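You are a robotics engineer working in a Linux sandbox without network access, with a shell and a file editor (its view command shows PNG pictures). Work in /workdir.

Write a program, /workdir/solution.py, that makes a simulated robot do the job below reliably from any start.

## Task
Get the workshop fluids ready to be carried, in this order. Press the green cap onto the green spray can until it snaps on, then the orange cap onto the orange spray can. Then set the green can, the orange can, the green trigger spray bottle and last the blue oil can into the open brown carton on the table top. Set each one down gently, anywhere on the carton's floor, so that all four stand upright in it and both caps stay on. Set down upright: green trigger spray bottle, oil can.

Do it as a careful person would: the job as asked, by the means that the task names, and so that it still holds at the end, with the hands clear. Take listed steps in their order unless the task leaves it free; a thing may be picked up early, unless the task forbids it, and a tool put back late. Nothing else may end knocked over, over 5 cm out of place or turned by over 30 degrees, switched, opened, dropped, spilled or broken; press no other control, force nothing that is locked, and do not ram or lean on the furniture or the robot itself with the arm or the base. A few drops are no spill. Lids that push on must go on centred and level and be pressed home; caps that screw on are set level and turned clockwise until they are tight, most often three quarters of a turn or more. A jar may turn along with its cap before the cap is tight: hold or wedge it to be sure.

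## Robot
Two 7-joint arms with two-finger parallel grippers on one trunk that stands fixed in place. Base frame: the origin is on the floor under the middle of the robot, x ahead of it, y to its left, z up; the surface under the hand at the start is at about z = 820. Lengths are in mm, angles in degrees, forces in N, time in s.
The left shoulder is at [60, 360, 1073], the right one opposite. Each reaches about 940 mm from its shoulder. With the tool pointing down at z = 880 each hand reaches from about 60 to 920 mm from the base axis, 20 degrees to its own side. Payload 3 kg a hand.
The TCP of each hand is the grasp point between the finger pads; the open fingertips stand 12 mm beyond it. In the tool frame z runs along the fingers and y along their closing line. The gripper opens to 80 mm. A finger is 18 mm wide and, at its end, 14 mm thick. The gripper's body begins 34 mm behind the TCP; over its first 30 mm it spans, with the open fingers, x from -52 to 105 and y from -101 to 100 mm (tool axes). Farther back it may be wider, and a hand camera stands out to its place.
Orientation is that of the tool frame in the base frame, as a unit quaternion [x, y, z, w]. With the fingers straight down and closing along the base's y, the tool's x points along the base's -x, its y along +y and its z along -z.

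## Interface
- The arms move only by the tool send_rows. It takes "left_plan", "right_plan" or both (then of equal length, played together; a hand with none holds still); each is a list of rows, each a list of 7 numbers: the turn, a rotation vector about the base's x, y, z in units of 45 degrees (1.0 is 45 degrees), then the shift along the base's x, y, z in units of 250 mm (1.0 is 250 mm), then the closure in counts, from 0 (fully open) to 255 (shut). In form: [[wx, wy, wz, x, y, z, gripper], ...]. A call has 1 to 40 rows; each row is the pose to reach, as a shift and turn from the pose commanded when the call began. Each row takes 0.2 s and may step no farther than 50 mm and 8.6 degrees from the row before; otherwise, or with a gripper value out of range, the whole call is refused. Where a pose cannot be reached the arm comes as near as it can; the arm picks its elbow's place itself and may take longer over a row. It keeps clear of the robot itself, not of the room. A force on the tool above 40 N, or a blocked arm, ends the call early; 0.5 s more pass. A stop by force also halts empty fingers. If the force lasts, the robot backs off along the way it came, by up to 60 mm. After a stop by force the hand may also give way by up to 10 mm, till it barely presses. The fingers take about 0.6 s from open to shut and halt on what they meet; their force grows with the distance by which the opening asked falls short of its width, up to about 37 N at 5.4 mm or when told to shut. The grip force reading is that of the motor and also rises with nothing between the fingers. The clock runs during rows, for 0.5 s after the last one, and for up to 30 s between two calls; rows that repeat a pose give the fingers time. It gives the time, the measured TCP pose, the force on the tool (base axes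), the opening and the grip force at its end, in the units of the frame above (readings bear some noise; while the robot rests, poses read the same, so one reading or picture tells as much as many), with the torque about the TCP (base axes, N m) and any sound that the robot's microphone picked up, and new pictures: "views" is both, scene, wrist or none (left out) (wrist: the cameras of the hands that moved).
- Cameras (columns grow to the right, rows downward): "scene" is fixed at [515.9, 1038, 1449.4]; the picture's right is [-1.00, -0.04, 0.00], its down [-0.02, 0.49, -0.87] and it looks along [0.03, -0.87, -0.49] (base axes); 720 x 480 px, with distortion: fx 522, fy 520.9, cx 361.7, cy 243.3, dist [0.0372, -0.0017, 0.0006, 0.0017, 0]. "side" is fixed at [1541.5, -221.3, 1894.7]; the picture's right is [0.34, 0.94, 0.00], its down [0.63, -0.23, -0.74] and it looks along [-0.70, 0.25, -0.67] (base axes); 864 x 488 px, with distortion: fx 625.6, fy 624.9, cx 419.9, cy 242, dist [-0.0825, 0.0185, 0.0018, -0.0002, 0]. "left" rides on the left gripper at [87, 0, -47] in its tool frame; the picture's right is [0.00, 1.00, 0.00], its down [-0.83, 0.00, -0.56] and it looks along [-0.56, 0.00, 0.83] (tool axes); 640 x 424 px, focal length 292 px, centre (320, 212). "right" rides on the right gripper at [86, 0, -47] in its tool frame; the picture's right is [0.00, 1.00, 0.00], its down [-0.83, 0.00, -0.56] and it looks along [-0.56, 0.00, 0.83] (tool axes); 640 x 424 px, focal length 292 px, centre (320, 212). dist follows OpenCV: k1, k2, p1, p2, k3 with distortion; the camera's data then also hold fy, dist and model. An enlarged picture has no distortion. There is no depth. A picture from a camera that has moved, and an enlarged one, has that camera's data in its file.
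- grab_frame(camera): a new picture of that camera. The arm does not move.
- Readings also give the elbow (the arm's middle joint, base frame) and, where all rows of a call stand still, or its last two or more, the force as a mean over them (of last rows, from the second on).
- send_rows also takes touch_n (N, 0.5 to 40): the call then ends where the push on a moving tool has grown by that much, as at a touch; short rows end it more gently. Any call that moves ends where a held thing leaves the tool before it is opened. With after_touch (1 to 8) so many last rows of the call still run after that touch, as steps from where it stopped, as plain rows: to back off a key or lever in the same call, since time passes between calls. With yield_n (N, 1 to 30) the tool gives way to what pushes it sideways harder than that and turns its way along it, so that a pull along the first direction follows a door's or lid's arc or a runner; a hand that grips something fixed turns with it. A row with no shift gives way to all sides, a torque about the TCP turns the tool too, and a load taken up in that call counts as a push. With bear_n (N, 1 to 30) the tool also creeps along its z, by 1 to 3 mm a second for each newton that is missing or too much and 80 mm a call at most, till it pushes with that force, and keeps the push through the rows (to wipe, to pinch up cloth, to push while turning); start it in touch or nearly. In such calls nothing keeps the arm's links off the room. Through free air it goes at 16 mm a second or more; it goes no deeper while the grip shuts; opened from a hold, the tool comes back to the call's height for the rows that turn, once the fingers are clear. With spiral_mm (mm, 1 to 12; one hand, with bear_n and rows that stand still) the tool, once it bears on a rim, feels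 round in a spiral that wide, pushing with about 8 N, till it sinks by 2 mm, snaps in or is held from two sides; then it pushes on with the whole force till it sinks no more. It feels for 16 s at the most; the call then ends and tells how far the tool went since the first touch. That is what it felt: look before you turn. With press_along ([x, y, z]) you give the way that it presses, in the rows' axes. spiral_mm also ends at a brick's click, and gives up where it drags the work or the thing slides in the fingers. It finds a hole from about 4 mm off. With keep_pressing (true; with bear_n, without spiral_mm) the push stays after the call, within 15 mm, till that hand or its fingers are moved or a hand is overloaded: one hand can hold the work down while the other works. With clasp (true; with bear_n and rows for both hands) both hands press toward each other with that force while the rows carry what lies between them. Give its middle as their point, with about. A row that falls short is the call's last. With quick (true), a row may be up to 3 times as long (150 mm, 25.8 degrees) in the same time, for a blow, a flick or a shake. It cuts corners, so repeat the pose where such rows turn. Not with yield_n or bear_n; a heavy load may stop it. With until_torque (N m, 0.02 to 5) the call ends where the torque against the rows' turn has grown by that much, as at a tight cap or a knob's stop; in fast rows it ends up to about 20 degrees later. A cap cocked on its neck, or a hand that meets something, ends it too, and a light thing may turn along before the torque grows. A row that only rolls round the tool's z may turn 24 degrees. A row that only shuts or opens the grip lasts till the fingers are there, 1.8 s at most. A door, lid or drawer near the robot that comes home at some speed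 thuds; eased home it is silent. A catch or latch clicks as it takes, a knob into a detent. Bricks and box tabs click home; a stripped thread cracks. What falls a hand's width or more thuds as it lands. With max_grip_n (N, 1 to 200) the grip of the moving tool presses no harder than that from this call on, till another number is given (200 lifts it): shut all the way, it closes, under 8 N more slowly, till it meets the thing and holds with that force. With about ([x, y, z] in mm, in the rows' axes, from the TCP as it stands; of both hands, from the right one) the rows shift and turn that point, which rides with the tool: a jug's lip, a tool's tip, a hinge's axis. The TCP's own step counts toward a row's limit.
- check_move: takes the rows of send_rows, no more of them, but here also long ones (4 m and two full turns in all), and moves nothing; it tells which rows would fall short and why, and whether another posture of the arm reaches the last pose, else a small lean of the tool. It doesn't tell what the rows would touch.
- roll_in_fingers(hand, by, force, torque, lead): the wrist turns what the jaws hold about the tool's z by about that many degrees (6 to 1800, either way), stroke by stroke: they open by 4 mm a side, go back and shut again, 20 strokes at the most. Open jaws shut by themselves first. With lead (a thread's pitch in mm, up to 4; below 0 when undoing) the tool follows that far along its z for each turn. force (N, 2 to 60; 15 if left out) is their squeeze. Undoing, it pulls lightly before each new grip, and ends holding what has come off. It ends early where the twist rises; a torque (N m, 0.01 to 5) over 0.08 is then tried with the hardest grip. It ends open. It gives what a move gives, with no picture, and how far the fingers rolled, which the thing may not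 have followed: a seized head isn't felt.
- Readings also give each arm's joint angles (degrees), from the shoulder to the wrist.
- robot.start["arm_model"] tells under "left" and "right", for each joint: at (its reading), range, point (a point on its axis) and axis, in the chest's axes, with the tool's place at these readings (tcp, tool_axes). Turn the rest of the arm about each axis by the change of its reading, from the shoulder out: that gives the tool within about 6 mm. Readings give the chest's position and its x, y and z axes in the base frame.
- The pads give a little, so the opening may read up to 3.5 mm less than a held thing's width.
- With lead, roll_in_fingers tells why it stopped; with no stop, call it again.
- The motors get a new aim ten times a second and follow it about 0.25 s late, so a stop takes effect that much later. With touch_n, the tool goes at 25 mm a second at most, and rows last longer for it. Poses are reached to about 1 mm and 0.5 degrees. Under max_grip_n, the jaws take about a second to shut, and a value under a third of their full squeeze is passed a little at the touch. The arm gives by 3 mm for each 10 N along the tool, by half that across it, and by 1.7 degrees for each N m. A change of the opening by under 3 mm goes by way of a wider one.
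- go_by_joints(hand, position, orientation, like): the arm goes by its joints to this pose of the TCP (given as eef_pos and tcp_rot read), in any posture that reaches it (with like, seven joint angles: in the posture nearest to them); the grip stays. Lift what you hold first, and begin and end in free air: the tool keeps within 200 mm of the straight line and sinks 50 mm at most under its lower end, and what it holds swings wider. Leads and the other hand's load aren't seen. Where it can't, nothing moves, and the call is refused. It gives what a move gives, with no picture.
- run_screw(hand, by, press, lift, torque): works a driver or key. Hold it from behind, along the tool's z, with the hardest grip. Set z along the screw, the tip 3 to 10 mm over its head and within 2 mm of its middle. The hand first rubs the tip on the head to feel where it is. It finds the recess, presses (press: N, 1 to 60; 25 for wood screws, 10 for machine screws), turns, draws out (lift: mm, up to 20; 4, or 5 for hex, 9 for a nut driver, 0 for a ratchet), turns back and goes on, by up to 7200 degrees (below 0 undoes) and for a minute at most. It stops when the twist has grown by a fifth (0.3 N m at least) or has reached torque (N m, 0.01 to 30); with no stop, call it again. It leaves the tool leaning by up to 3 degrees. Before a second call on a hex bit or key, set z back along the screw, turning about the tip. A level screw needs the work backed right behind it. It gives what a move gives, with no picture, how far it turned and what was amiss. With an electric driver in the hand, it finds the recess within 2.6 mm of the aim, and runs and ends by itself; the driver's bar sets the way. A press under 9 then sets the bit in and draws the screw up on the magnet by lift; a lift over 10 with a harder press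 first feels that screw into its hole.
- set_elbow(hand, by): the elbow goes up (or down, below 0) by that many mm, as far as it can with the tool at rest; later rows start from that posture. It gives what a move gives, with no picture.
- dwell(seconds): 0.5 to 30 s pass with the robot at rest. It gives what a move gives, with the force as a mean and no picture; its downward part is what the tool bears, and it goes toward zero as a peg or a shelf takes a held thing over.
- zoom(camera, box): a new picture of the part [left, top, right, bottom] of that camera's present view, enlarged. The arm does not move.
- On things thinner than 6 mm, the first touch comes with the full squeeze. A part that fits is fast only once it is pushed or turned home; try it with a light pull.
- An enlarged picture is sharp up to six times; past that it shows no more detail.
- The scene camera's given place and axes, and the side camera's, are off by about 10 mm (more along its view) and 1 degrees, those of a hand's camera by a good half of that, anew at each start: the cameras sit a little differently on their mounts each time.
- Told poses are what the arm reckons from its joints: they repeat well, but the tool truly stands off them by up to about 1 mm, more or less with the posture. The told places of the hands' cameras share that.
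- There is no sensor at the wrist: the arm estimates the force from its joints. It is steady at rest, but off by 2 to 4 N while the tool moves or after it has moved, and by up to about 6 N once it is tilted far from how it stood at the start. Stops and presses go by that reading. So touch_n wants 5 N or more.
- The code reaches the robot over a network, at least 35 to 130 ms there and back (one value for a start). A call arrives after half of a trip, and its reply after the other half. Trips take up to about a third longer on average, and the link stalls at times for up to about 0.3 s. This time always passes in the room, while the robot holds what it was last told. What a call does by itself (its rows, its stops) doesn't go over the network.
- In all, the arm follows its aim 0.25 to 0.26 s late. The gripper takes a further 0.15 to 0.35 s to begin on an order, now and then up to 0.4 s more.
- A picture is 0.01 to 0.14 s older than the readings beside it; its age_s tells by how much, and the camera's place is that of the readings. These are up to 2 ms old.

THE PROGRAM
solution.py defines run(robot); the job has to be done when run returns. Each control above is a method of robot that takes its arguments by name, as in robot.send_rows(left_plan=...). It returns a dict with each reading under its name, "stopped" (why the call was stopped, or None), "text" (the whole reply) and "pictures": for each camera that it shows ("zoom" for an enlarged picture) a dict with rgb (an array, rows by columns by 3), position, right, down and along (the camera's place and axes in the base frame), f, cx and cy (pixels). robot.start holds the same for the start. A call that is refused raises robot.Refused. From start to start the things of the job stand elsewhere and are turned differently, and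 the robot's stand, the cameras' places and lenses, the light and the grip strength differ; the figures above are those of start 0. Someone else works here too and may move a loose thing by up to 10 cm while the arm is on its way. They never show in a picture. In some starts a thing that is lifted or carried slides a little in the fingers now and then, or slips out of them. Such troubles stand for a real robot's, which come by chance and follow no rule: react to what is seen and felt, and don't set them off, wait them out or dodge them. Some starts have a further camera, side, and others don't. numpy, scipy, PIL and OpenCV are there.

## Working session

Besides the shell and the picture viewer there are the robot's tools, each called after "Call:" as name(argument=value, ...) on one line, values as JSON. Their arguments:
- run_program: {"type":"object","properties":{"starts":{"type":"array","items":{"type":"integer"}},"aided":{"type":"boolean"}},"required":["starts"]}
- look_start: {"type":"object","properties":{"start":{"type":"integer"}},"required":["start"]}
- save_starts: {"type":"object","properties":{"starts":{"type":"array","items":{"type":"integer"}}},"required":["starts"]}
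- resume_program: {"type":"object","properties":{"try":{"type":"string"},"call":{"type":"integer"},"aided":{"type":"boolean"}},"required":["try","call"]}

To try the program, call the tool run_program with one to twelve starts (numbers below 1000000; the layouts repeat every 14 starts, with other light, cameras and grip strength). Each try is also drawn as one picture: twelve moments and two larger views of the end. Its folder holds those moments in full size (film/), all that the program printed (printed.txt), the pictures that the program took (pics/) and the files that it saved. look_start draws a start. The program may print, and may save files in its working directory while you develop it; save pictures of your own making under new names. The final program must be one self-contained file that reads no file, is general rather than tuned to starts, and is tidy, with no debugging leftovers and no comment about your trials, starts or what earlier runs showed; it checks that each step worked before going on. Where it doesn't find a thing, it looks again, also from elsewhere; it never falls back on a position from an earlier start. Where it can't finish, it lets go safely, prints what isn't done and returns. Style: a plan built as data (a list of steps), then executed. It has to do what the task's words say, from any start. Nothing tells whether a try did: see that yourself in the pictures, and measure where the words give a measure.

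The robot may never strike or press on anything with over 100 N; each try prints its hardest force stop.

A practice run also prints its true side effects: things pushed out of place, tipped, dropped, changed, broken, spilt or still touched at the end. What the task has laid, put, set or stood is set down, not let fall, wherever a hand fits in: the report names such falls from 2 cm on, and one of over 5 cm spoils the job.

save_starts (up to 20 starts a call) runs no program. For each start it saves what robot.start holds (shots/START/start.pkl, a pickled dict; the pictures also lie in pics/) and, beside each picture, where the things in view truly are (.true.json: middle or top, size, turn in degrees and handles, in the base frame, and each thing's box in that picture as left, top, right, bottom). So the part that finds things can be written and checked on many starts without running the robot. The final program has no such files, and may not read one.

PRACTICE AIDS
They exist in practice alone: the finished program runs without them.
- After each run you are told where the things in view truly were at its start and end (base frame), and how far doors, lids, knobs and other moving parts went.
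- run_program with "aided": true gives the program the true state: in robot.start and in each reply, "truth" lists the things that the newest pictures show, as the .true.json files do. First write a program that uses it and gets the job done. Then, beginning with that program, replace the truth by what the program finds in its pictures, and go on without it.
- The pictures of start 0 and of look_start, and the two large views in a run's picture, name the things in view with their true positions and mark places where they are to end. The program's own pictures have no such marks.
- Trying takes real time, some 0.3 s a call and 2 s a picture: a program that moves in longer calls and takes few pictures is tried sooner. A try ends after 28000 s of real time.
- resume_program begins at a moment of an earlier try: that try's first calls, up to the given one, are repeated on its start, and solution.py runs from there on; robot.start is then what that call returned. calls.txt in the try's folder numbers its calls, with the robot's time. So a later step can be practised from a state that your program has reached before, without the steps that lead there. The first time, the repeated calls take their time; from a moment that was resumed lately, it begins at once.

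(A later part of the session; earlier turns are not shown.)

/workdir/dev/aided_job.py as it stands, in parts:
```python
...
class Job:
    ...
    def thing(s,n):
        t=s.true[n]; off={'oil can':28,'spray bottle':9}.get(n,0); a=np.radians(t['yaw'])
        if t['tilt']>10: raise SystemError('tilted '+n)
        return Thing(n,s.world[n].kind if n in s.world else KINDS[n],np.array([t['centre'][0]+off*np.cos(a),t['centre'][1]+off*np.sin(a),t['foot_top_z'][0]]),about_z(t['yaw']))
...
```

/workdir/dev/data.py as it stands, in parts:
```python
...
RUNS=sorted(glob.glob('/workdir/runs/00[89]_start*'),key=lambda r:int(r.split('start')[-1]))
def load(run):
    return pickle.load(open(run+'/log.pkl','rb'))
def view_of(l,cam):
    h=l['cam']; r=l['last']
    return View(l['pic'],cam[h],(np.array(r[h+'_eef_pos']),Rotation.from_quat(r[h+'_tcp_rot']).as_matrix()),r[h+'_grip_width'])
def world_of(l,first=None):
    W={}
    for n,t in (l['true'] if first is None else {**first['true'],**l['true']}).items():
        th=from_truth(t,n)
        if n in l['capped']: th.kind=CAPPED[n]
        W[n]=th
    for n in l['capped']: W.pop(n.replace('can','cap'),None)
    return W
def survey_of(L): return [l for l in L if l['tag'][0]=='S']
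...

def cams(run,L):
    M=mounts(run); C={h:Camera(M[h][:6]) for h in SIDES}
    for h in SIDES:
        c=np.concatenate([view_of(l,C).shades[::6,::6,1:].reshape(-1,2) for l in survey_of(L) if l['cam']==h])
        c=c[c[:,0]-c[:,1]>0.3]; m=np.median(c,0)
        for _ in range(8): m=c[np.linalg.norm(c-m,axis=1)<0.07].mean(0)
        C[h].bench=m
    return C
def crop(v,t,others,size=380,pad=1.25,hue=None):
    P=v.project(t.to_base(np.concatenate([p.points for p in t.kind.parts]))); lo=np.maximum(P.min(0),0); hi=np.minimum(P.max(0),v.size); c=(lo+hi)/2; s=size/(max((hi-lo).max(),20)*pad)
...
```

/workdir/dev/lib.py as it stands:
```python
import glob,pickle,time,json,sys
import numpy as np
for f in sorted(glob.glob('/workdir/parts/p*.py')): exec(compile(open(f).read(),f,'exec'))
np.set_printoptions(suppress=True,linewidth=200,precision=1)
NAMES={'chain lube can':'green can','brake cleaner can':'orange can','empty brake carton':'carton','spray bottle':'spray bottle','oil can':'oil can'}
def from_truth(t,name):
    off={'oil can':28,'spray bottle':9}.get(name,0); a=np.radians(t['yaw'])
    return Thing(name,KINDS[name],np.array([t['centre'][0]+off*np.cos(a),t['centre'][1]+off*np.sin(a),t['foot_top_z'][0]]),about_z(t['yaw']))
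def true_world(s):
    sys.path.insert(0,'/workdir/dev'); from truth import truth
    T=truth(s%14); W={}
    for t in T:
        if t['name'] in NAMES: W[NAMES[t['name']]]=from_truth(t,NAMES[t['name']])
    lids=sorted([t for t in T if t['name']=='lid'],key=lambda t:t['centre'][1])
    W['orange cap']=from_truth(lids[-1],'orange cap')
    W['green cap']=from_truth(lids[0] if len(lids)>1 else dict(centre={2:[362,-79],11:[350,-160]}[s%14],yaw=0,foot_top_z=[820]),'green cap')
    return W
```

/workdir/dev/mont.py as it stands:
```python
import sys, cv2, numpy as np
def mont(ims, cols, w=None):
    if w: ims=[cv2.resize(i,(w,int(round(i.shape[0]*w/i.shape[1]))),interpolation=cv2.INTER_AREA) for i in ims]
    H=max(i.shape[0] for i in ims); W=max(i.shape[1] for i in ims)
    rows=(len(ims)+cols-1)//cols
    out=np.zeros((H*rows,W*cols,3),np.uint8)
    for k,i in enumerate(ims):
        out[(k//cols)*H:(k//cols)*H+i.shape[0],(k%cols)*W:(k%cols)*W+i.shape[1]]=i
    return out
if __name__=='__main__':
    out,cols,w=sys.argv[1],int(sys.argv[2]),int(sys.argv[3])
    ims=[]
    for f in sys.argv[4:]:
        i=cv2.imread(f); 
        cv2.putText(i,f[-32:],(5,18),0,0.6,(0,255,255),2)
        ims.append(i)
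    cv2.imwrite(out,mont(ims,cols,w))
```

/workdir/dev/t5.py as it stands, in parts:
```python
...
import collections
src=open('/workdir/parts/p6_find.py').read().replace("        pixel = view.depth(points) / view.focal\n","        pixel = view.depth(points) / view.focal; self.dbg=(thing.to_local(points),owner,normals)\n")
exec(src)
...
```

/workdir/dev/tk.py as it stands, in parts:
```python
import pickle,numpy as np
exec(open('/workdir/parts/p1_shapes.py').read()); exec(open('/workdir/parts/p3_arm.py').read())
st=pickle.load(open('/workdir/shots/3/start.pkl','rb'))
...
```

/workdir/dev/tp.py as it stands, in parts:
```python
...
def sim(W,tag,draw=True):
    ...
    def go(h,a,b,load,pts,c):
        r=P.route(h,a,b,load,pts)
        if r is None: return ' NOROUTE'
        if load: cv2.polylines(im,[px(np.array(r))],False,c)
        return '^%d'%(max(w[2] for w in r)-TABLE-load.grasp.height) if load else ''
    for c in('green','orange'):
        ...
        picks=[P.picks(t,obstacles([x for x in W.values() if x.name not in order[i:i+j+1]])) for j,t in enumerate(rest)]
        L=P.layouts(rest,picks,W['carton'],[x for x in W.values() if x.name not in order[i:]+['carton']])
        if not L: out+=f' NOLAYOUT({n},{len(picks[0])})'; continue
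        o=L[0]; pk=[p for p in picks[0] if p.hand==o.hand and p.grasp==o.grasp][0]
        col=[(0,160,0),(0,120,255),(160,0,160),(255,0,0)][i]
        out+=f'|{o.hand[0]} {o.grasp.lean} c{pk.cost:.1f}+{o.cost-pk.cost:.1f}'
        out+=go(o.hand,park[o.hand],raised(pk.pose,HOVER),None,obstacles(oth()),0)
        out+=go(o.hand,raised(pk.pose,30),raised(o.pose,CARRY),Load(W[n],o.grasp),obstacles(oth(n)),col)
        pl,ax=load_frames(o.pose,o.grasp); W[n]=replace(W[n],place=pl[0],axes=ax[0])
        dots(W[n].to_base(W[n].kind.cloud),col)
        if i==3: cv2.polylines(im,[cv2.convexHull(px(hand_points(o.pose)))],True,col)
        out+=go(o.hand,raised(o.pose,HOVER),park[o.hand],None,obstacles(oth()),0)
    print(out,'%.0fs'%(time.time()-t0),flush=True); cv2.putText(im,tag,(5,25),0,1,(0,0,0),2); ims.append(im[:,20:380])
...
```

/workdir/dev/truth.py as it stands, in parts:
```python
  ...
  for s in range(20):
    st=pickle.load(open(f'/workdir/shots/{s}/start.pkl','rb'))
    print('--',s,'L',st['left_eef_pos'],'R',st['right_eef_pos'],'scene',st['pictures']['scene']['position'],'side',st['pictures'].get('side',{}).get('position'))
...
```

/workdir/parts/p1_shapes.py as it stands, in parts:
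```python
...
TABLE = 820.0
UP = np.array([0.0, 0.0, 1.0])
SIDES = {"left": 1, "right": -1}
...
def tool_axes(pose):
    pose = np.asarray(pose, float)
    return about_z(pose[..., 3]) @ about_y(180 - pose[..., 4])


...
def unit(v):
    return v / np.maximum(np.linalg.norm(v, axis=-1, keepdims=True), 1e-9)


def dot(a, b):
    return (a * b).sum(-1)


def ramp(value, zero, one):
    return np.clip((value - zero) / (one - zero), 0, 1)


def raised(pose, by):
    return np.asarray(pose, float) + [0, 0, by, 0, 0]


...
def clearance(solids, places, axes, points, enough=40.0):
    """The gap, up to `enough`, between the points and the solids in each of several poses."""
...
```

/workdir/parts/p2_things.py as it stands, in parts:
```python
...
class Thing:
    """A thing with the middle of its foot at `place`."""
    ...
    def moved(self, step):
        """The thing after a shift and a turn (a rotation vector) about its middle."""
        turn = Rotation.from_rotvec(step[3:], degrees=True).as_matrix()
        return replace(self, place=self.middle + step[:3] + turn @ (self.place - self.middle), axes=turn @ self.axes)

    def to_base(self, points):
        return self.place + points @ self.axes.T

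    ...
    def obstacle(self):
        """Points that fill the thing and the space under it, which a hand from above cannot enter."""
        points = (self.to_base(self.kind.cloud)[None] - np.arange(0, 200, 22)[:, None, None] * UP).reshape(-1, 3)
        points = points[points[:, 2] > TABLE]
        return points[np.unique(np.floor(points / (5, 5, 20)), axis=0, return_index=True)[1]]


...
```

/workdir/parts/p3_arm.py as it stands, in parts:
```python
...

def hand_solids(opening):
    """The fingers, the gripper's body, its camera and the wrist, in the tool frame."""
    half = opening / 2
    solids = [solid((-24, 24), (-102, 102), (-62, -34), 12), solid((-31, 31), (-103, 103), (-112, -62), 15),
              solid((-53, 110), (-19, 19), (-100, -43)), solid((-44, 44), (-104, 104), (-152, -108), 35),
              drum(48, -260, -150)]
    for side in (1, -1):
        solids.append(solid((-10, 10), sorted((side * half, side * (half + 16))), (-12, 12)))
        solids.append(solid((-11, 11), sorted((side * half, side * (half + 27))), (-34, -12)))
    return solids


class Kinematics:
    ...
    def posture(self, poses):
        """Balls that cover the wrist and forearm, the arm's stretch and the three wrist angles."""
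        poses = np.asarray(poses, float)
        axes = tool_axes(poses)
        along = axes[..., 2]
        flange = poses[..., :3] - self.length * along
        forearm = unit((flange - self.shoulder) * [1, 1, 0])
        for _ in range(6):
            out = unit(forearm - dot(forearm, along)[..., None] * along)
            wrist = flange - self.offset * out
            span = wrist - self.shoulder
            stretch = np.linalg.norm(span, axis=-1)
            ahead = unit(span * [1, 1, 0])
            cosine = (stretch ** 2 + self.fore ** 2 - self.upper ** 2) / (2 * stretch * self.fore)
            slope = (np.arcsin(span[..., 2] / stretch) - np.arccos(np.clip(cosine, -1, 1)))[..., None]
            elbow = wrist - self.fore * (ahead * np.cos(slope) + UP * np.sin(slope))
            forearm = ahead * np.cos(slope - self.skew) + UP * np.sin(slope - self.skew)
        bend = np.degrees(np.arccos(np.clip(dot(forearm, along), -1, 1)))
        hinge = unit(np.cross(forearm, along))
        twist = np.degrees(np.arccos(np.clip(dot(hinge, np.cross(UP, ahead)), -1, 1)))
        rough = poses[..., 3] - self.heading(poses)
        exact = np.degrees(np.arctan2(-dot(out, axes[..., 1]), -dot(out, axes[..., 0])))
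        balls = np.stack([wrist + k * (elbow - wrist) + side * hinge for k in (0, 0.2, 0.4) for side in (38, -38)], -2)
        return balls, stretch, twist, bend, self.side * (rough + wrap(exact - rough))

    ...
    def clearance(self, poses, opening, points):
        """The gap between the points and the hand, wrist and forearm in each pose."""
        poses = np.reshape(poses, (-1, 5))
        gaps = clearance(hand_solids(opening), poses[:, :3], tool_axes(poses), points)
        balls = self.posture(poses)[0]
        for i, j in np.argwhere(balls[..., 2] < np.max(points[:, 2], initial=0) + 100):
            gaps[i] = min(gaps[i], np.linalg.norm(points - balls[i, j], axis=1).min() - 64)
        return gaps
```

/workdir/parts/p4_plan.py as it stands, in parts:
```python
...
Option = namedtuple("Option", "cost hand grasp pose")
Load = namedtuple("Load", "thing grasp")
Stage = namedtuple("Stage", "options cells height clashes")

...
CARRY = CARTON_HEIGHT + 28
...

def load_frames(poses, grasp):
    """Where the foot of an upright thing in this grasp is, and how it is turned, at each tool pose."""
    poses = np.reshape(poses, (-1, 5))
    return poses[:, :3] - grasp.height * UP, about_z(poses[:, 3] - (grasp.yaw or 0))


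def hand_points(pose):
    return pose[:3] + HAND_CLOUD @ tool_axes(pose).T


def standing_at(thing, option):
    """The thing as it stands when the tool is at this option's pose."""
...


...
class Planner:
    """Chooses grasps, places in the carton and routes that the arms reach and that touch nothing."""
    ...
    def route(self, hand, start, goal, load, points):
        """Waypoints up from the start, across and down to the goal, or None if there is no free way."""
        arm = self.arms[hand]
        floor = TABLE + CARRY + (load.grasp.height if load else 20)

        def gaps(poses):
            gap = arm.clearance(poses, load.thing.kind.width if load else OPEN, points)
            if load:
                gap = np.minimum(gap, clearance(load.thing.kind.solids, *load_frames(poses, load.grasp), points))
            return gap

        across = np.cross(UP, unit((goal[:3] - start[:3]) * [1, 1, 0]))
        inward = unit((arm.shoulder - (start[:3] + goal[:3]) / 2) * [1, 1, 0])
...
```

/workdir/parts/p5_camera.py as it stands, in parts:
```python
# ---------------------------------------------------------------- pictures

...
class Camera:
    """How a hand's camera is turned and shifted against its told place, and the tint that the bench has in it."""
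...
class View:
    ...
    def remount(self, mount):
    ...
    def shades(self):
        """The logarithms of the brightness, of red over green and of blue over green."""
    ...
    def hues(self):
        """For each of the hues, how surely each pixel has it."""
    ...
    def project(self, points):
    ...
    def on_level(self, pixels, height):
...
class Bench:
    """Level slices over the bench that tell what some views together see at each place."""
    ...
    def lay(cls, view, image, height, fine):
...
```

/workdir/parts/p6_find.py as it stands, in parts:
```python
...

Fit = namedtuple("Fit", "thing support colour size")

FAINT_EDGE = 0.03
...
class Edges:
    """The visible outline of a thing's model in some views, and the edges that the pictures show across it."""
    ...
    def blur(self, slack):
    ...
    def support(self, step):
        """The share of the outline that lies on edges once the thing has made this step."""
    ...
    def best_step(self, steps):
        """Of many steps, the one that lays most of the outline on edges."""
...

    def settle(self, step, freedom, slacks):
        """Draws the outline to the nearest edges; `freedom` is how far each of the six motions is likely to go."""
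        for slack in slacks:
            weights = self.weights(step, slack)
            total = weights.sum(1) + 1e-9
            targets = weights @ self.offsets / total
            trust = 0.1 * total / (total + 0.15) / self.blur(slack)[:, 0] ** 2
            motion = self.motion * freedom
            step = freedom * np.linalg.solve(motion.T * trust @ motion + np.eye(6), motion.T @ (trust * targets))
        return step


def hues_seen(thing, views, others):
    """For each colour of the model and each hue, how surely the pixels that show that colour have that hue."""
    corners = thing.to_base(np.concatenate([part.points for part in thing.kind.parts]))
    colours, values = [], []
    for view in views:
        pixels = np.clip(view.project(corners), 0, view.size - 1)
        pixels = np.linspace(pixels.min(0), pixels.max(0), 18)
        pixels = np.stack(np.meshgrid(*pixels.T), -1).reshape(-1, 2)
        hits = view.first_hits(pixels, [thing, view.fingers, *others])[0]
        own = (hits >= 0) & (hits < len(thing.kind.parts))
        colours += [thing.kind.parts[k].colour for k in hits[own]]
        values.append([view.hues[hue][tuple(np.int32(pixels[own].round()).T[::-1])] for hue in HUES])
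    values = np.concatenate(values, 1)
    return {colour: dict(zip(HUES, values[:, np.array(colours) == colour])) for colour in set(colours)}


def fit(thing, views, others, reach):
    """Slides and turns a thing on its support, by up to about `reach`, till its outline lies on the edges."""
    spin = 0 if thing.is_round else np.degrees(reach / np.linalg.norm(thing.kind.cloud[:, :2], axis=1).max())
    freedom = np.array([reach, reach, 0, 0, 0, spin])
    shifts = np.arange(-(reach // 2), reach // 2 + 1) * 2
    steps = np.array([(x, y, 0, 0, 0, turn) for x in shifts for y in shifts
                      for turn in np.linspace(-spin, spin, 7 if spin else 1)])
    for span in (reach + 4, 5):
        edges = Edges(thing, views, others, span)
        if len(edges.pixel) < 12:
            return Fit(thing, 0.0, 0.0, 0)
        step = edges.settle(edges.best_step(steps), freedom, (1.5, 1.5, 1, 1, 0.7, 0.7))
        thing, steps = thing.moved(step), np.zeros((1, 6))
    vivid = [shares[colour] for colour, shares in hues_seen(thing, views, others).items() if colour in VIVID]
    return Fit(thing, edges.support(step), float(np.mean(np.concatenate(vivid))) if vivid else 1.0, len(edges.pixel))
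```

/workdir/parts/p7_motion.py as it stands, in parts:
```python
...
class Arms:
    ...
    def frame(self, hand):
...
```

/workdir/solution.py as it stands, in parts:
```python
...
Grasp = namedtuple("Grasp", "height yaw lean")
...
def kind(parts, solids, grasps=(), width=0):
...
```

```bash
cd /workdir/dev; grep -n "blocked" ../runs/009_start18/trace.txt | head -2 | cut -c1-330; grep -n "hover orange cap" -A2 ../runs/009_start18/trace.txt | head -8 | cut -c1-200; cat > t7.py <<'EOF'
exec(open('data.py').read())
st=pickle.load(open('/workdir/shots/4/start.pkl','rb')); P=Planner(st)
def fk(r,h):
    m=st['arm_model'][h]; pts=np.array(m['point'],float); ax=np.array(m['axis'],float); tcp=np.array(m['tcp'],float)
    for j in range(7):
        R=Rotation.from_rotvec(ax[j]*np.radians(r[h+'_joint angles'][j]-m['at'][j])).as_matrix(); o=pts[j].copy()
        pts[j+1:]=o+(pts[j+1:]-o)@R.T; ax[j+1:]=ax[j+1:]@R.T; tcp=o+R@(tcp-o)
    return pts+r['chest position'],ax,tcp+r['chest position']
class A(Arms):
    def __init__(s,r): s.reading=r; s.planner=P
worst=[]
for run in RUNS:
  for l in load(run):
    if l['tag'].startswith(('at ','open ')) or (run.endswith('18') and l['tag']=='hover orange cap'):
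        h=l['cam']; r=l['last']; pts,ax,tcp=fk(r,h); pose=A(r).pose(h); b=P.arms[h].posture(pose)[0]
        worst.append((np.linalg.norm(b[:2].mean(0)-pts[5]),np.linalg.norm(b[4:].mean(0)-(pts[5]+.4*(pts[3]-pts[5]))),run[-2:],l['tag'],pose.round()))
        if run.endswith('18') and l['tag']=='hover orange cap':
            W=world_of(l); print(pose,r[h+'_joint angles'],'\nwrist',pts[5],'elbow',pts[3],'hinge',ax[5],'balls',b[:2].round().tolist(),'bottle',W['spray bottle'].place,W['spray bottle'].yaw,'gap',P.arms[h].clearance(raised(pose,-75),80,W['spray bottle'].obstacle()))
            last=(pts,ax,pose,W)
worst.sort(key=lambda w:-w[1]); [print(w) for w in worst[:5]]
pts,ax,pose,W=last; b=W['spray bottle']; top=b.to_base(np.concatenate([p.points for p in b.kind.parts[6:9]]))+UP*75
fa=unit(pts[4]-pts[3]); print('forearm axis',ax[4],fa); loc=(top-pts[5])@np.array([ax[4],ax[5],np.cross(ax[4],ax[5])]).T; print(loc[np.argsort(np.linalg.norm(loc,axis=1))[:6]].round())
print(((top-pose[:3])@tool_axes(pose))[np.argsort(np.linalg.norm(loc,axis=1))[:6]].round())
EOF
python3 t7.py
```

```text
47:68.9 left [565.6, 247.9, 858.1, -89.9, 15.5] F[0.3, 0.9, 1.5] w79.9 stopped in row 20 (left hand): the arm was blocked (forearm on something outside); the commanded pose is now the measured one ['the left forearm leant on something, up to 43 N', 'hardest press of base, trunk or arm so far: 42 N', 'stops so far: 1']
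54:79.9 left [565.8, 247.6, 857.9, -89.8, 15.8] F[0.2, 1.7, -0.4] w79.9 stopped in row 20 (left hand): the arm was blocked (forearm on something outside); the commanded pose is now the measured one ['the left forearm leant on something, up to 45 N', 'hardest press of base, trunk or arm so far: 45 N', 'stops so far: 2']
46:look hover orange cap []
47-68.9 left [565.6, 247.9, 858.1, -89.9, 15.5] F[0.3, 0.9, 1.5] w79.9 stopped in row 20 (left hand): the arm was blocked (forearm on something outside); the commanded pose is now the measured one ['t
48-70.3 left [558.7, 249.9, 931.8, -89.7, 15.2] F[-0.2, 0.8, 0.7] w79.9  ['the left forearm leant on something, up to 10 N', 'hardest press of base, trunk or arm so far: 42 N', 'stops so far: 1']
--
53:look hover orange cap []
54-79.9 left [565.8, 247.6, 857.9, -89.8, 15.8] F[0.2, 1.7, -0.4] w79.9 stopped in row 20 (left hand): the arm was blocked (forearm on something outside); the commanded pose is now the measured one ['
55-81.3 left [558.8, 250.4, 931.6, -89.7, 15.0] F[-1.1, 2.0, -0.1] w79.9  ['the left forearm leant on something, up to 12 N', 'hardest press of base, trunk or arm so far: 45 N', 'stops so far: 2']
--
[560.2 250.  933.8 -90.   15.4] [33.4, 5.7, -24.0, 134.9, 27.4, 40.6, -101.6] 
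wrist [ 474.3  287.9 1138.4] elbow [ 167.4  329.5 1379.9] hinge [-0.2  0.9 -0.3] balls [[467.0, 327.0, 1127.0], [480.0, 255.0, 1147.0]] bottle [523.  152.5 820. ] 177.0 gap [18.]
[560.  250.4 932.8 -89.9  14.8] [33.9, 5.9, -24.4, 134.9, 26.8, 40.6, -100.8] 
wrist [ 474.4  287.  1137.2] elbow [ 168.1  328.5 1379.6] hinge [-0.2  0.9 -0.3] balls [[467.0, 327.0, 1127.0], [479.0, 254.0, 1146.0]] bottle [523.  152.5 820. ] 177.0 gap [16.8]
[560.7 250.7 932.7 -89.7  15. ] [34.0, 6.0, -24.6, 134.8, 27.2, 40.6, -101.1] 
wrist [ 474.9  287.6 1137.1] elbow [ 168.4  328.3 1379.4] hinge [-0.2  0.9 -0.3] balls [[468.0, 327.0, 1126.0], [479.0, 255.0, 1146.0]] bottle [523.  152.5 820. ] 177.0 gap [17.4]
[559.4 250.7 933.6 -90.1  15.2] [34.3, 5.8, -24.9, 134.9, 27.2, 41.0, -101.4] 
wrist [ 474.4  287.8 1138. ] elbow [ 167.5  328.8 1379.8] hinge [-0.2  0.9 -0.3] balls [[467.0, 328.0, 1127.0], [479.0, 255.0, 1147.0]] bottle [523.  151.2 820. ] 179.0 gap [20.8]
(np.float64(27.954837161255323), np.float64(63.13412488670547), '21', 'open oil can', array([720., -29., 954.,  54.,  30.]))
(np.float64(16.867197458175625), np.float64(46.088360972770644), '21', 'at oil can', array([544.,   3., 951., 132.,  30.]))
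(np.float64(24.691122683508844), np.float64(38.380141545672416), '26', 'at green can', array([ 871., -519.,  981.,  -15.,   28.]))
(np.float64(23.97866292098466), np.float64(38.14019551220372), '26', 'open green cap', array([ 873., -518.,  980.,  -15.,   28.]))
(np.float64(11.649009808030812), np.float64(33.64358021543636), '18', 'open oil can', array([796., 113., 954.,  93., -38.]))
forearm axis [-0.6  0.1  0.8] [ 0.8 -0.1 -0.6]
[[ -42. -114.   43.]
 [ -43. -118.   32.]
 [ -61. -104.   67.]
 [ -63. -125.    7.]
 [ -63. -125.    7.]
 [ -68. -105.   64.]]
[[-131.  -67. -147.]
 [-133.  -58. -153.]
 [-122.  -75. -116.]
 [-133.  -25. -154.]
 [-133.  -25. -154.]
 [-122.  -69. -113.]]
```

```bash
cd /workdir/dev; cat > t8.py <<'EOF'
exec(open('t7.py').read().split('worst=[]')[0])
ims=[]
for s in (0,3,7):
    st=pickle.load(open(f'/workdir/shots/{s}/start.pkl','rb'))
    if 'side' not in st['pictures']: continue
    p=st['pictures']['side']; R=np.array([p['right'],p['down'],p['along']])
    for h in SIDES:
        pts,ax,tcp=fk(st,h); pose=A(st).pose(h); b=P.arms[h].posture(pose)[0]; hinge=unit(b[0]-b[1])
        pr=lambda X:cv2.projectPoints(np.reshape((X-p['position'])@R.T,(-1,3)),np.zeros(3),np.zeros(3),np.array([[p['f'],0,p['cx']],[0,p.get('fy',p['f']),p['cy']],[0,0,1]]),np.array(p.get('dist',np.zeros(5))))[0][:,0]
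        c=pr(pts[5])[0]; k=2.6; M=np.array([[k,0,240-k*c[0]],[0,k,240-k*c[1]]]); im=cv2.warpAffine(p['rgb'][...,::-1].copy(),M,(480,480),flags=cv2.INTER_CUBIC)
        for d,col in((0,(0,255,255)),(130,(0,255,0)),(-130,(0,0,255)),(65,(0,255,0)),(-65,(0,0,255))):
            for f in(0,.3,.6): cv2.circle(im,tuple(np.int32(M@np.r_[pr(pts[5]+d*hinge+f*(pts[3]-pts[5]))[0],1])),3,col,-1)
        cv2.putText(im,h,(5,20),0,.8,(0,255,255),2); ims.append(im)
cv2.imwrite('m1.png',mont(ims[:4],4))
EOF
python3 t8.py
```

```text
(no output)
```

View /workdir/dev/m1.png

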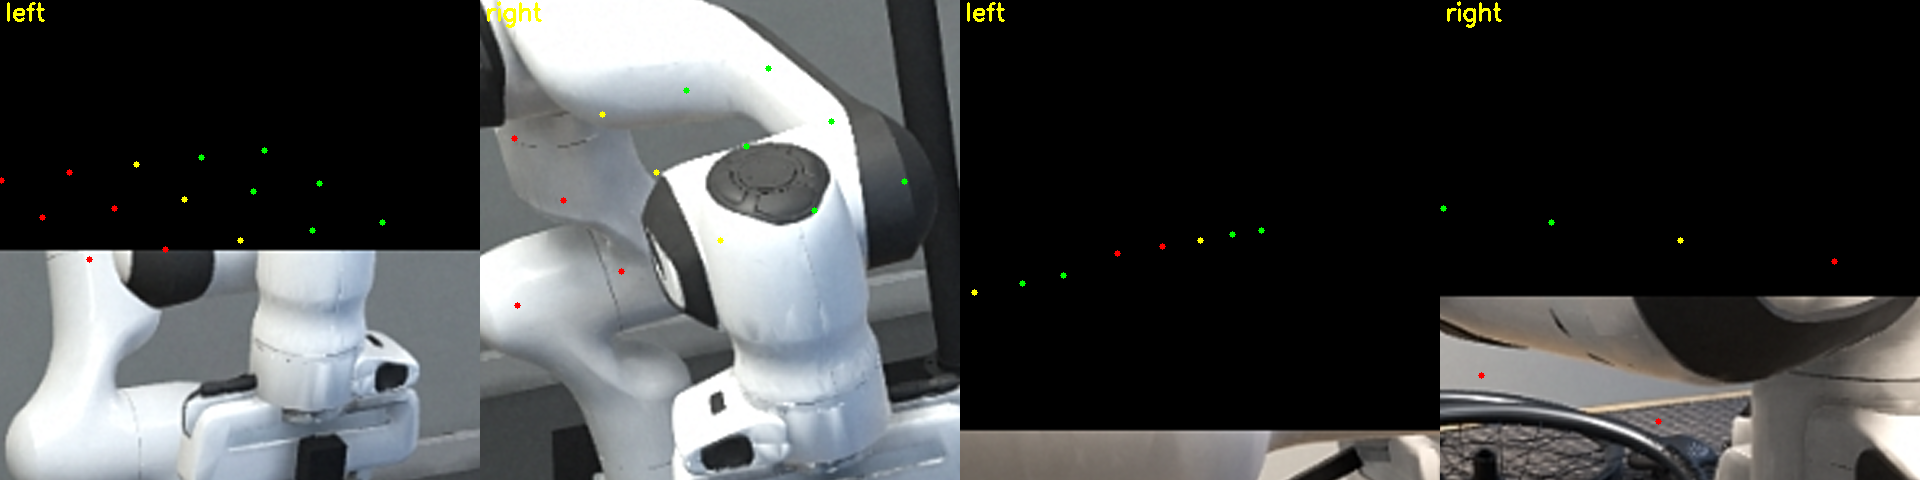

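```bash
cd /workdir; python3 - <<'EOF'
p='parts/p3_arm.py'; s=open(p).read()
s=s.replace('''        balls = np.stack([wrist + k * (elbow - wrist) + side * hinge for k in (0, 0.2, 0.4) for side in (38, -38)], -2)
''','''        balls = np.stack([wrist + share * (elbow - wrist) - bulge * self.side * hinge
                          for share, bulge in FOREARM], -2)
''')
s=s.replace("np.max(points[:, 2], initial=0) + 100","np.max(points[:, 2], initial=0) + 110").replace(".min() - 64)",".min() - FOREARM_RADIUS)")
s=s.replace('''def hand_solids''','''# Balls that cover the wrist and the forearm, which bows out to one side: the share of the way
# from the wrist to the elbow, and the offset to that side.
FOREARM = [(0, 15), (0, 85), (0.2, 30), (0.2, 75), (0.4, 40), (0.6, 0)]
FOREARM_RADIUS = 70.0


def hand_solids''',1)
open(p,'w').write(s)

p='parts/p4_plan.py'; s=open(p).read()
s=s.replace('Load = namedtuple("Load", "thing grasp")\n','')
a=s.index("def load_frames"); b=s.index("def hand_points")
s=s[:a]+'''def carried(load, poses):
    """The place and axes at each tool pose of a load, which is a thing given in the tool frame."""
    axes = tool_axes(poses)
    return poses[..., :3] + axes @ load.place, axes @ load.axes


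def upright_grasp(load):
    """The grasp in which the load stands upright."""
    lean = np.degrees(np.arctan2(-load.axes[0, 2], -load.axes[2, 2]))
    upright = Thing(load.name, load.kind, *carried(load, np.array([0, 0, 0, 0, lean])))
    return Grasp(-upright.place[2], None if load.kind.round else -upright.yaw, lean)


def pose_over(load, foot, yaw):
    """The tool pose with this yaw that stands the load upright with its foot there."""
    pose = np.array([0, 0, 0, yaw, upright_grasp(load).lean])
    pose[:3] = foot - carried(load, pose)[0]
    return pose


'''+s[b:]
s=s.replace("        floor = TABLE + CARRY + (load.grasp.height if load else 20)\n","        floor = TABLE + CARRY + (upright_grasp(load).height if load else 20)\n")
s=s.replace("load.thing.kind.width if load","load.kind.width if load").replace("clearance(load.thing.kind.solids, *load_frames(poses, load.grasp), points)","clearance(load.kind.solids, *carried(load, poses), points)")
open(p,'w').write(s)

p='dev/tp.py'; s=open(p).read()
s=s.replace("ims=[]\n","ims=[]\ndef Load(t,g):\n    A=tool_axes([0,0,0,g.yaw or 0,g.lean]); return Thing(t.name,t.kind,-g.height*UP@A,A.T)\n",1)
s=s.replace("-load.grasp.height","-upright_grasp(load).height").replace("pl,ax=load_frames(o.pose,o.grasp); W[n]=replace(W[n],place=pl[0],axes=ax[0])","W[n]=standing_at(W[n],o)")
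open(p,'w').write(s)

p='parts/p5_camera.py'; s=open(p).read()
s+='''

def bench_matches(views, reach):
    """Pixels of two views that show the same spot of the bench's pattern, for each pair of views."""
    half, fine = 13, 3
    border, maps, matches = half + reach + 1, [], []
    for view in views:
        image, seen = Bench.lay(view, view.shades[..., 0], TABLE, fine)
        pattern = np.tanh((cv2.GaussianBlur(image, (0, 0), 0.7) - cv2.GaussianBlur(image, (0, 0), 4.5)) / 0.04)
        seen = cv2.erode(np.uint8(seen), np.ones((2 * half + 9,) * 2))
        maps.append((pattern, np.pad(seen[border:-border, border:-border], border)))
    for (i, (first, seen)), (j, (second, seen_too)) in itertools.combinations(enumerate(maps), 2):
        corners = cv2.goodFeaturesToTrack(first, 300, 0.003, 15, mask=seen & seen_too, blockSize=13)
        pairs = []
        for x, y in [] if corners is None else np.int32(corners[:, 0]):
            patch, area = (image[y - r:y + r + 1, x - r:x + r + 1] for image, r in ((first, half), (second, half + reach)))
            likeness = cv2.matchTemplate(area, patch, cv2.TM_CCOEFF_NORMED)
            _, best, _, (u, v) = cv2.minMaxLoc(likeness)
            if best > 0.7 and 0 < min(u, v) and max(u, v) < 2 * reach:
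                near = likeness[v - 1:v + 2, u - 1:u + 2]
                mixed = (near[0, 2] + near[2, 0] - near[0, 0] - near[2, 2]) / 4
                bend = [[2 * best - near[1, 0] - near[1, 2], mixed], [mixed, 2 * best - near[0, 1] - near[2, 1]]]
                if np.linalg.eigvalsh(bend)[0] > 0.02:
                    peak = np.linalg.solve(bend, [near[1, 2] - near[1, 0], near[2, 1] - near[0, 1]]) / 2
                    pairs.append([(x, y, 0), (x + u - reach + peak[0], y + v - reach + peak[1], 0)])
        if pairs:
            spots = np.array(pairs) * Bench.CELL / fine + [Bench.XS[0], Bench.YS[0], TABLE]
            matches.append((views[i], views[i].project(spots[:, 0]), views[j], views[j].project(spots[:, 1])))
    return matches


def calibrate(camera, views):
    """Finds the bench's tint in this camera, and the mount with which its views agree on the bench's pattern."""
    tints = np.concatenate([view.shades[::6, ::6, 1:].reshape(-1, 2) for view in views])
    tints = tints[tints[:, 0] - tints[:, 1] > 0.3]
    camera.bench = np.median(tints, 0)
    for _ in range(8):
        camera.bench = tints[np.argsort(np.linalg.norm(tints - camera.bench, axis=1))[:len(tints) // 2]].mean(0)

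    def misses(mount, matches):
        for view in views:
            view.remount(mount)
        errors = [0.3 * mount / [1, 1, 1, 10, 10, 10]]
        for first, pixels, second, other_pixels in matches:
            a, b = first.on_level(pixels, TABLE), second.on_level(other_pixels, TABLE)
            parallax = unit((a - first.eye) / (TABLE - first.eye[2]) - (b - second.eye) / (TABLE - second.eye[2]))
            errors += [dot(a - b, parallax), np.cross(a - b, parallax)[:, 2]]
        return np.concatenate(errors)

    for reach, scales in ((15, (5, 2, 1)), (4, (0.7, 0.4))):
        matches = bench_matches(views, reach)
        for scale in scales:
            camera.mount = least_squares(misses, camera.mount, loss="cauchy", f_scale=scale,
                                         x_scale=[0.1, 0.1, 0.1, 1, 1, 1], args=(matches,)).x
        for view in views:
            view.remount(camera.mount)
'''
open(p,'w').write(s)
p='dev/data.py'; s=open(p).read()
s+='''
def cams(run,L):
    f=run.replace('/runs/','/dev/cache/')+'.cam'
    if not os.path.exists(f):
        C={h:Camera() for h in SIDES}
        for h in SIDES: calibrate(C[h],[view_of(l,C) for l in survey_of(L) if l['cam']==h])
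        pickle.dump({h:(c.mount,c.bench) for h,c in C.items()},open(f,'wb'))
    return {h:Camera(*x) for h,x in pickle.load(open(f,'rb')).items()}
'''
open(p,'w').write(s)
EOF
cd dev; export OPENBLAS_NUM_THREADS=1; (time python3 t3.py 14 | cut -c1-100 | grep -v "^('at'") > o1.txt 2>&1 & python3 tp.py; wait; cat o1.txt
```

```text
0 |r 0 c0.2^215|l -40 c2.6^215|r 28 c0.6+1.2^121|l 15 c0.3+0.4^121|l -15 c0.4+0.7^120|l 30 c1.3+1.2^188 5s
1 |r 0 c0.7^215|l -28 c1.9^215|r 0 c0.0+0.0^121|l 0 c0.1+0.0^121|l 0 c0.0+0.6^263|r -30 c0.6+0.6^121 9s
2 |r -15 c1.3^215|l -28 c2.7^215|r -15 c0.3+0.3^121|l 0 c0.1+0.4^121|l 12 c0.3+0.4^120|l 30 c0.7+0.7^121 7s
3 |r 15 c1.1^215|l 0 c0.3^215|r 28 c0.5+0.6^121|l 15 c0.3+0.6^121|l 0 c0.2+0.4^121|r 30 c0.6+1.0^121 5s
4 |r 15 c1.1^215|l -40 c7.5^215|r 28 c0.6+0.6^121|l 15 c0.3+0.7^121|l 15 c0.3+0.3^121|l -38 c1.1+1.2^263 6s
5 |r 0 c0.1^215|l -28 c4.0^215|r 28 c0.6+0.8^121|l 28 c0.6+1.3^121|l -30 c0.7+1.7^187|l 30 c0.8+1.2^121 4s
6 |r -15 c1.2^215|l -28 c1.9^215|r 0 c0.0+0.4^121|l 0 c0.0+0.2^121|l 0 c0.1+0.0^121|r -30 c1.3+0.6^121 8s
7 |r 0 c0.1^215|l 15 c4.3^263|r 28 c0.6+0.7^121|l 15 c0.3+0.7^121|l 0 c0.2+0.3^121|r 30 c0.7+1.4^121 6s
8 |r -28 c1.9^215|l 28 c3.8^215|r 0 c0.0+0.0^121|l 0 c0.0+0.0^121|l 0 c0.0+0.5^263|r -30 c0.6+0.7^121 7s
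9 |r 28 c2.1^215|l -15 c1.1^215|r 28 c0.6+0.8^121|l 28 c0.6+0.8^121|l -15 c0.3+0.8^120|l 30 c0.6+1.3^188 5s
10 |r 0 c0.5^215|l -28 c1.8^215|r 0 c0.0+0.0^121|l 0 c0.0+0.0^121|l 0 c0.1+0.5^263|r -30 c0.6+0.7^121 8s
11 |r 0 c3.2^215|l 28 c2.8^215|r 0 c0.4+0.1^121|l 15 c0.3+0.4^121|r 0 c0.6+0.2^188|r -30 c0.7+1.0^121 9s
12 |r 28 c1.9^215|l 0 c0.1^215|r 28 c0.7+1.2^121|l 15 c0.3+0.4^121|r 15 c0.8+0.4^213|r 30 c0.6+1.1^121 6s
13 |r -15 c1.2^215|l 15 c3.4^215|r 28 c0.5+0.7^121|l 28 c0.6+0.6^121|l 0 c0.2+1.1^188|r -30 c2.0+1.0^121 5s
('S', 'green can')         bias [0.5 0. ] max 3.0 rms 1.9 yaw 0.0 sup 0.52 0.59 col 1.00 1.00 n 388 
('S', 'orange can')        bias [0.1 0.2] max 2.4 rms 1.1 yaw 0.0 sup 0.49 0.59 col 1.00 1.00 n 481 
('S', 'carton')            bias [-0.2  0.1] max 3.4 rms 1.8 yaw 0.6 sup 0.46 0.55 col 1.00 1.00 n 27
('S', 'spray bottle')      bias [0.1 0.2] max 2.0 rms 1.1 yaw 1.2 sup 0.43 0.50 col 0.82 0.86 n 728 
('S', 'oil can')           bias [ 0.2 -0.1] max 2.2 rms 1.2 yaw 0.6 sup 0.52 0.58 col 0.79 0.87 n 55
('S', 'green cap')         bias [ 0.7 -0.6] max 2.6 rms 1.7 yaw 0.0 sup 0.50 0.58 col 0.88 0.92 n 24
('S', 'orange cap')        bias [-0.4  0.3] max 2.3 rms 1.3 yaw 0.0 sup 0.41 0.61 col 0.56 0.78 n 25
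('hover', 'green cap')     bias [-0.2  0.5] max 2.2 rms 1.2 yaw 0.0 sup 0.84 0.91 col 0.94 0.98 n 65
('over', 'green can')      bias [-0.1  0.2] max 2.6 rms 1.5 yaw 0.0 sup 0.65 0.72 col 1.00 1.00 n 94
('close', 'green can')     bias [-0.6  0.1] max 2.6 rms 1.6 yaw 0.0 sup 0.68 0.78 col 1.00 1.00 n 60
('hover', 'orange cap')    bias [-0.7  0.8] max 2.7 rms 1.4 yaw 0.0 sup 0.83 0.91 col 0.72 0.90 n 65
('over', 'orange can')     bias [-0.6  0.6] max 2.0 rms 1.5 yaw 0.0 sup 0.71 0.75 col 1.00 1.00 n 91
('close', 'orange can')    bias [-1.1  0.6] max 2.6 rms 1.6 yaw 0.0 sup 0.68 0.77 col 1.00 1.00 n 46
('hover', 'green can')     bias [-0.5 -0. ] max 2.6 rms 1.4 yaw 0.0 sup 0.80 0.82 col 0.95 0.98 n 89
('above', 'carton')        bias [0.2 1.6] max 10.9 rms 3.6 yaw 2.0 sup 0.44 0.64 col 1.00 1.00 n 18 
('hover', 'orange can')    bias [-1.3  0.8] max 3.3 rms 2.0 yaw 0.0 sup 0.78 0.83 col 0.88 0.94 n 10
('hover', 'spray bottle')  bias [-0.3  0.6] max 1.9 rms 1.2 yaw 0.7 sup 0.58 0.64 col 0.59 0.90 n 11
('hover', 'oil can')       bias [0.1 0.5] max 2.0 rms 1.2 yaw 0.6 sup 0.78 0.82 col 0.87 0.94 n 257 

real	1m20.015s
user	1m18.903s
sys	0m0.560s
```

```bash
cd /workdir; python3 - <<'EOF'
p='parts/p6_find.py'; s=open(p).read()
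a=s.index("    def settle(self"); b=s.index("def hues_seen")
s=s[:a]+'''    def settle(self, step, freedom, slacks):
        """Draws the outline to the nearest edges by a mixture of the steps in `freedom`."""
        motion = self.motion @ freedom.T
        for slack in slacks:
            weights = self.weights(step, slack)
            total = weights.sum(1) + 1e-9
            trust = 0.1 * total / (total + 0.15) / self.blur(slack)[:, 0] ** 2
            step = np.linalg.solve(motion.T * trust @ motion + np.eye(len(freedom)),
                                   motion.T @ (trust * (weights @ self.offsets) / total)) @ freedom
        return step


'''+s[b:]
s=s[:s.index("def fit(thing")]
s=s.replace('Fit = namedtuple("Fit", "thing support colour size")\n','''# The merit is the share of the model's outline that lies on edges, less where its colours are wrong.
# The size counts the points of the outline that the views show.
Fit = namedtuple("Fit", "thing merit size")
''')
s+='''def fit(thing, views, others, freedom):
    """Moves a thing till its outline lies on the edges, by up to each of the steps (shift, turn) in `freedom`."""
    freedom = np.array(freedom, float)
    arms = thing.to_base(thing.kind.cloud) - thing.middle
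    reaches = [np.linalg.norm(step[:3] + np.cross(np.radians(step[3:]), arms), axis=1).max() for step in freedom]
    shares = [np.linspace(-1, 1, 2 * min(int(reach / 2), 6) + 1) if reach > 2 else [0] for reach in reaches[:3]]
    steps = np.array(list(itertools.product(*shares))) @ freedom[:3]
    for span in (round(max(reaches)) + 4, 7, 5):
        edges = Edges(thing, views, others, span)
        if len(edges.pixel) < 12:
            return Fit(thing, 0.0, 0)
        step = edges.settle(edges.best_step(steps), freedom, (2, 1.5, 1.5, 1, 1, 0.7, 0.7))
        thing, steps = thing.moved(step), np.zeros((1, 6))
    vivid = [hues[colour] for colour, hues in hues_seen(thing, views, others).items() if colour in VIVID]
    coloured = ramp(np.concatenate(vivid).mean(), 0, 0.55) if vivid else 1
    return Fit(thing, edges.support(step) * coloured, len(edges.pixel))


def fit_resting(thing, views, others, reach):
    """Fits a thing that may have slid and turned on its support by about `reach`."""
    spin = np.degrees(reach / np.linalg.norm((thing.to_base(thing.kind.cloud) - thing.middle)[:, :2], axis=1).max())
    return fit(thing, views, others, np.diag([reach, reach, 0, 0, 0, spin])[[0, 1] if thing.is_round else [0, 1, 5]])


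def fit_held(thing, view, others):
    """Fits a thing that may have slid between the fingers, or swung about their closing line."""
    closing = view.fingers.axes[:, 1]
    swing = np.r_[np.cross(np.radians(7) * closing, thing.middle - view.fingers.place), 7 * closing]
    shifts = [np.r_[shift, 0, 0, 0] for shift in (14 * UP, 6 * np.cross(closing, UP), 2 * closing)]
    return fit(thing, [view], others, [*shifts[:2], swing, shifts[2]])
'''
open(p,'w').write(s)
EOF
cd dev; cat > t9.py <<'EOF'
exec(open('data.py').read())
rng=np.random.default_rng(0); R={}; O={}
for r in RUNS:
    L=load(r); C=cams(r,L); S=survey_of(L)
    for l in L:
        k=l['tag'].split(' ',1)
        if k[0] not in('lifted','over','close','above','hover','after'): continue
        W=world_of(l,S[-1]); v=view_of(l,C); n=l['held']
        if k[0] in('hover','after'):
            if n and n.endswith('cap'): continue
            for m,t in W.items():
                f=fit_resting(t,[v],[o for o in W.values() if o is not t],5)
                if f.size>=40: O.setdefault((k[0],m.split()[-1] if m!='oil can' else m,m==k[1]),[]).append((round(f.merit,2),f.size,round(np.linalg.norm(f.thing.place-t.place),1),r[-2:]))
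            continue
        t=W[n]; o=[o for o in W.values() if o is not t]; c=v.fingers.axes[:,1]
        a=rng.uniform(-4,4); g=t.moved(np.r_[np.cross(c,UP)*rng.uniform(-3,3)+UP*rng.uniform(-2,10)+np.cross(np.radians(a)*c,t.middle-v.fingers.place),a*c])
        f=fit_held(g,v,o); F=np.array([np.cross(c,UP),c,UP]); d=F@(f.thing.place-t.place)
        row=[*d,f.thing.tilt,f.merit,f.size,0,0]
        if k[0] in('over','close'):
            can=W[k[1]]; e=fit_resting(can,[v],[f.thing]+[x for x in o if x is not can],8); row[6:]=(d-F@(e.thing.place-can.place))[:2]
        R.setdefault((k[0],n),[]).append(row)
for k,x in R.items():
    x=np.array(x); print(str(k).ljust(28),'mean',x[:,:3].mean(0),'max',abs(x[:,:3]).max(0),'tilt %.1f %.1f merit %.2f %.2f n %d'%(x[:,3].mean(),x[:,3].max(),x[:,4].min(),x[:,4].mean(),x[:,5].min()),'rel',x[:,6:].mean(0),abs(x[:,6:]).max(0))
for k,x in sorted(O.items()): print(k,len(x),[tuple(map(str,a)) for a in sorted(x)[:2]],max(a[2] for a in x))
EOF
export OPENBLAS_NUM_THREADS=1; time python3 t9.py | tr -d "'"
```

```text
(lifted, green cap)      mean [0.3 0.7 1.7] max [1.9 2.4 3.1] tilt 1.9 3.2 merit 0.79 0.88 n 38 rel [0. 0.] [0. 0.]
(over, green cap)        mean [0.6 0.4 1.1] max [1.6 1.7 4. ] tilt 2.8 8.7 merit 0.66 0.86 n 37 rel [0.6 0.2] [1.7 1.1]
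(close, green cap)       mean [0.7 0.3 1.4] max [1.8 2.2 3.1] tilt 2.0 3.2 merit 0.74 0.85 n 38 rel [0.1 0.2] [1.2 1.2]
(lifted, orange cap)     mean [0.9 0.6 1.2] max [2.4 2.  2.4] tilt 2.5 4.4 merit 0.68 0.87 n 36 rel [0. 0.] [0. 0.]
(over, orange cap)       mean [0.4 0.8 1.3] max [1.6 1.5 4.1] tilt 2.0 9.3 merit 0.56 0.81 n 35 rel [-0.3  0.2] [1.5 0.7]
(close, orange cap)      mean [0.6 1.  1.2] max [2.8 2.6 3.8] tilt 2.4 8.8 merit 0.57 0.82 n 34 rel [-0.5  0.4] [1.9 0.9]
(lifted, green can)      mean [2.5 0.3 1.5] max [7.5 2.3 3.5] tilt 1.0 3.0 merit 0.74 0.79 n 87 rel [0. 0.] [0. 0.]
(above, green can)       mean [1.5 0.6 1.6] max [5.2 2.1 3.2] tilt 0.6 2.8 merit 0.77 0.83 n 84 rel [0. 0.] [0. 0.]
(lifted, orange can)     mean [2.8 1.1 1. ] max [5.4 1.6 5.3] tilt 1.0 1.8 merit 0.63 0.78 n 103 rel [0. 0.] [0. 0.]
(above, orange can)      mean [3.4 0.9 1.7] max [7.4 1.8 3.1] tilt 1.1 2.6 merit 0.70 0.79 n 99 rel [0. 0.] [0. 0.]
(lifted, spray bottle)   mean [-1.6  0.9  1. ] max [8.6 2.  3.3] tilt 1.1 3.4 merit 0.53 0.66 n 104 rel [0. 0.] [0. 0.]
(above, spray bottle)    mean [-1.2  1.   1.5] max [14.6  2.3  3.4] tilt 1.4 3.6 merit 0.49 0.65 n 117 rel [0. 0.] [0. 0.]
(lifted, oil can)        mean [ 0.7  0.4 -0. ] max [4.5 2.1 4.1] tilt 0.9 3.1 merit 0.64 0.74 n 123 rel [0. 0.] [0. 0.]
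(above, oil can)         mean [0.3 0.8 0.4] max [3.1 1.6 3.2] tilt 1.1 2.2 merit 0.52 0.70 n 124 rel [0. 0.] [0. 0.]
(after, bottle, False) 10 [(0.49, 198, 1.3, 21), (0.5, 195, 4.6, 19)] 4.6
(after, bottle, True) 11 [(0.58, 177, 1.2, 15), (0.58, 202, 1.3, 16)] 2.4
(after, can, False) 52 [(0.59, 136, 1.6, 16), (0.61, 117, 4.7, 23)] 7.5
(after, can, True) 22 [(0.8, 109, 1.3, 23), (0.8, 109, 3.2, 15)] 3.2
(after, carton, False) 43 [(0.5, 229, 2.6, 27), (0.5, 313, 1.4, 23)] 7.5
(after, oil can, False) 8 [(0.63, 77, 1.3, 24), (0.63, 203, 2.0, 15)] 2.2
(after, oil can, True) 11 [(0.76, 277, 0.7, 24), (0.76, 291, 1.0, 15)] 2.1
(hover, bottle, False) 23 [(0.37, 42, 6.6, 22), (0.43, 47, 2.5, 20)] 8.7
(hover, bottle, True) 12 [(0.57, 202, 0.9, 16), (0.58, 177, 1.3, 15)] 1.8
(hover, can, False) 35 [(0.19, 65, 3.7, 16), (0.49, 58, 10.2, 19)] 13.3
(hover, can, True) 23 [(0.77, 130, 3.1, 21), (0.79, 112, 1.1, 18)] 3.3
(hover, cap, True) 28 [(0.82, 69, 2.6, 21), (0.84, 67, 0.5, 22)] 2.6
(hover, carton, False) 59 [(0.43, 137, 1.0, 27), (0.48, 254, 0.9, 26)] 6.0
(hover, oil can, False) 21 [(0.46, 189, 1.9, 21), (0.61, 76, 2.0, 19)] 5.4
(hover, oil can, True) 11 [(0.77, 279, 0.7, 24), (0.79, 277, 0.4, 27)] 2.1
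real	0m13.086s
user	0m12.759s
sys	0m0.263s
```

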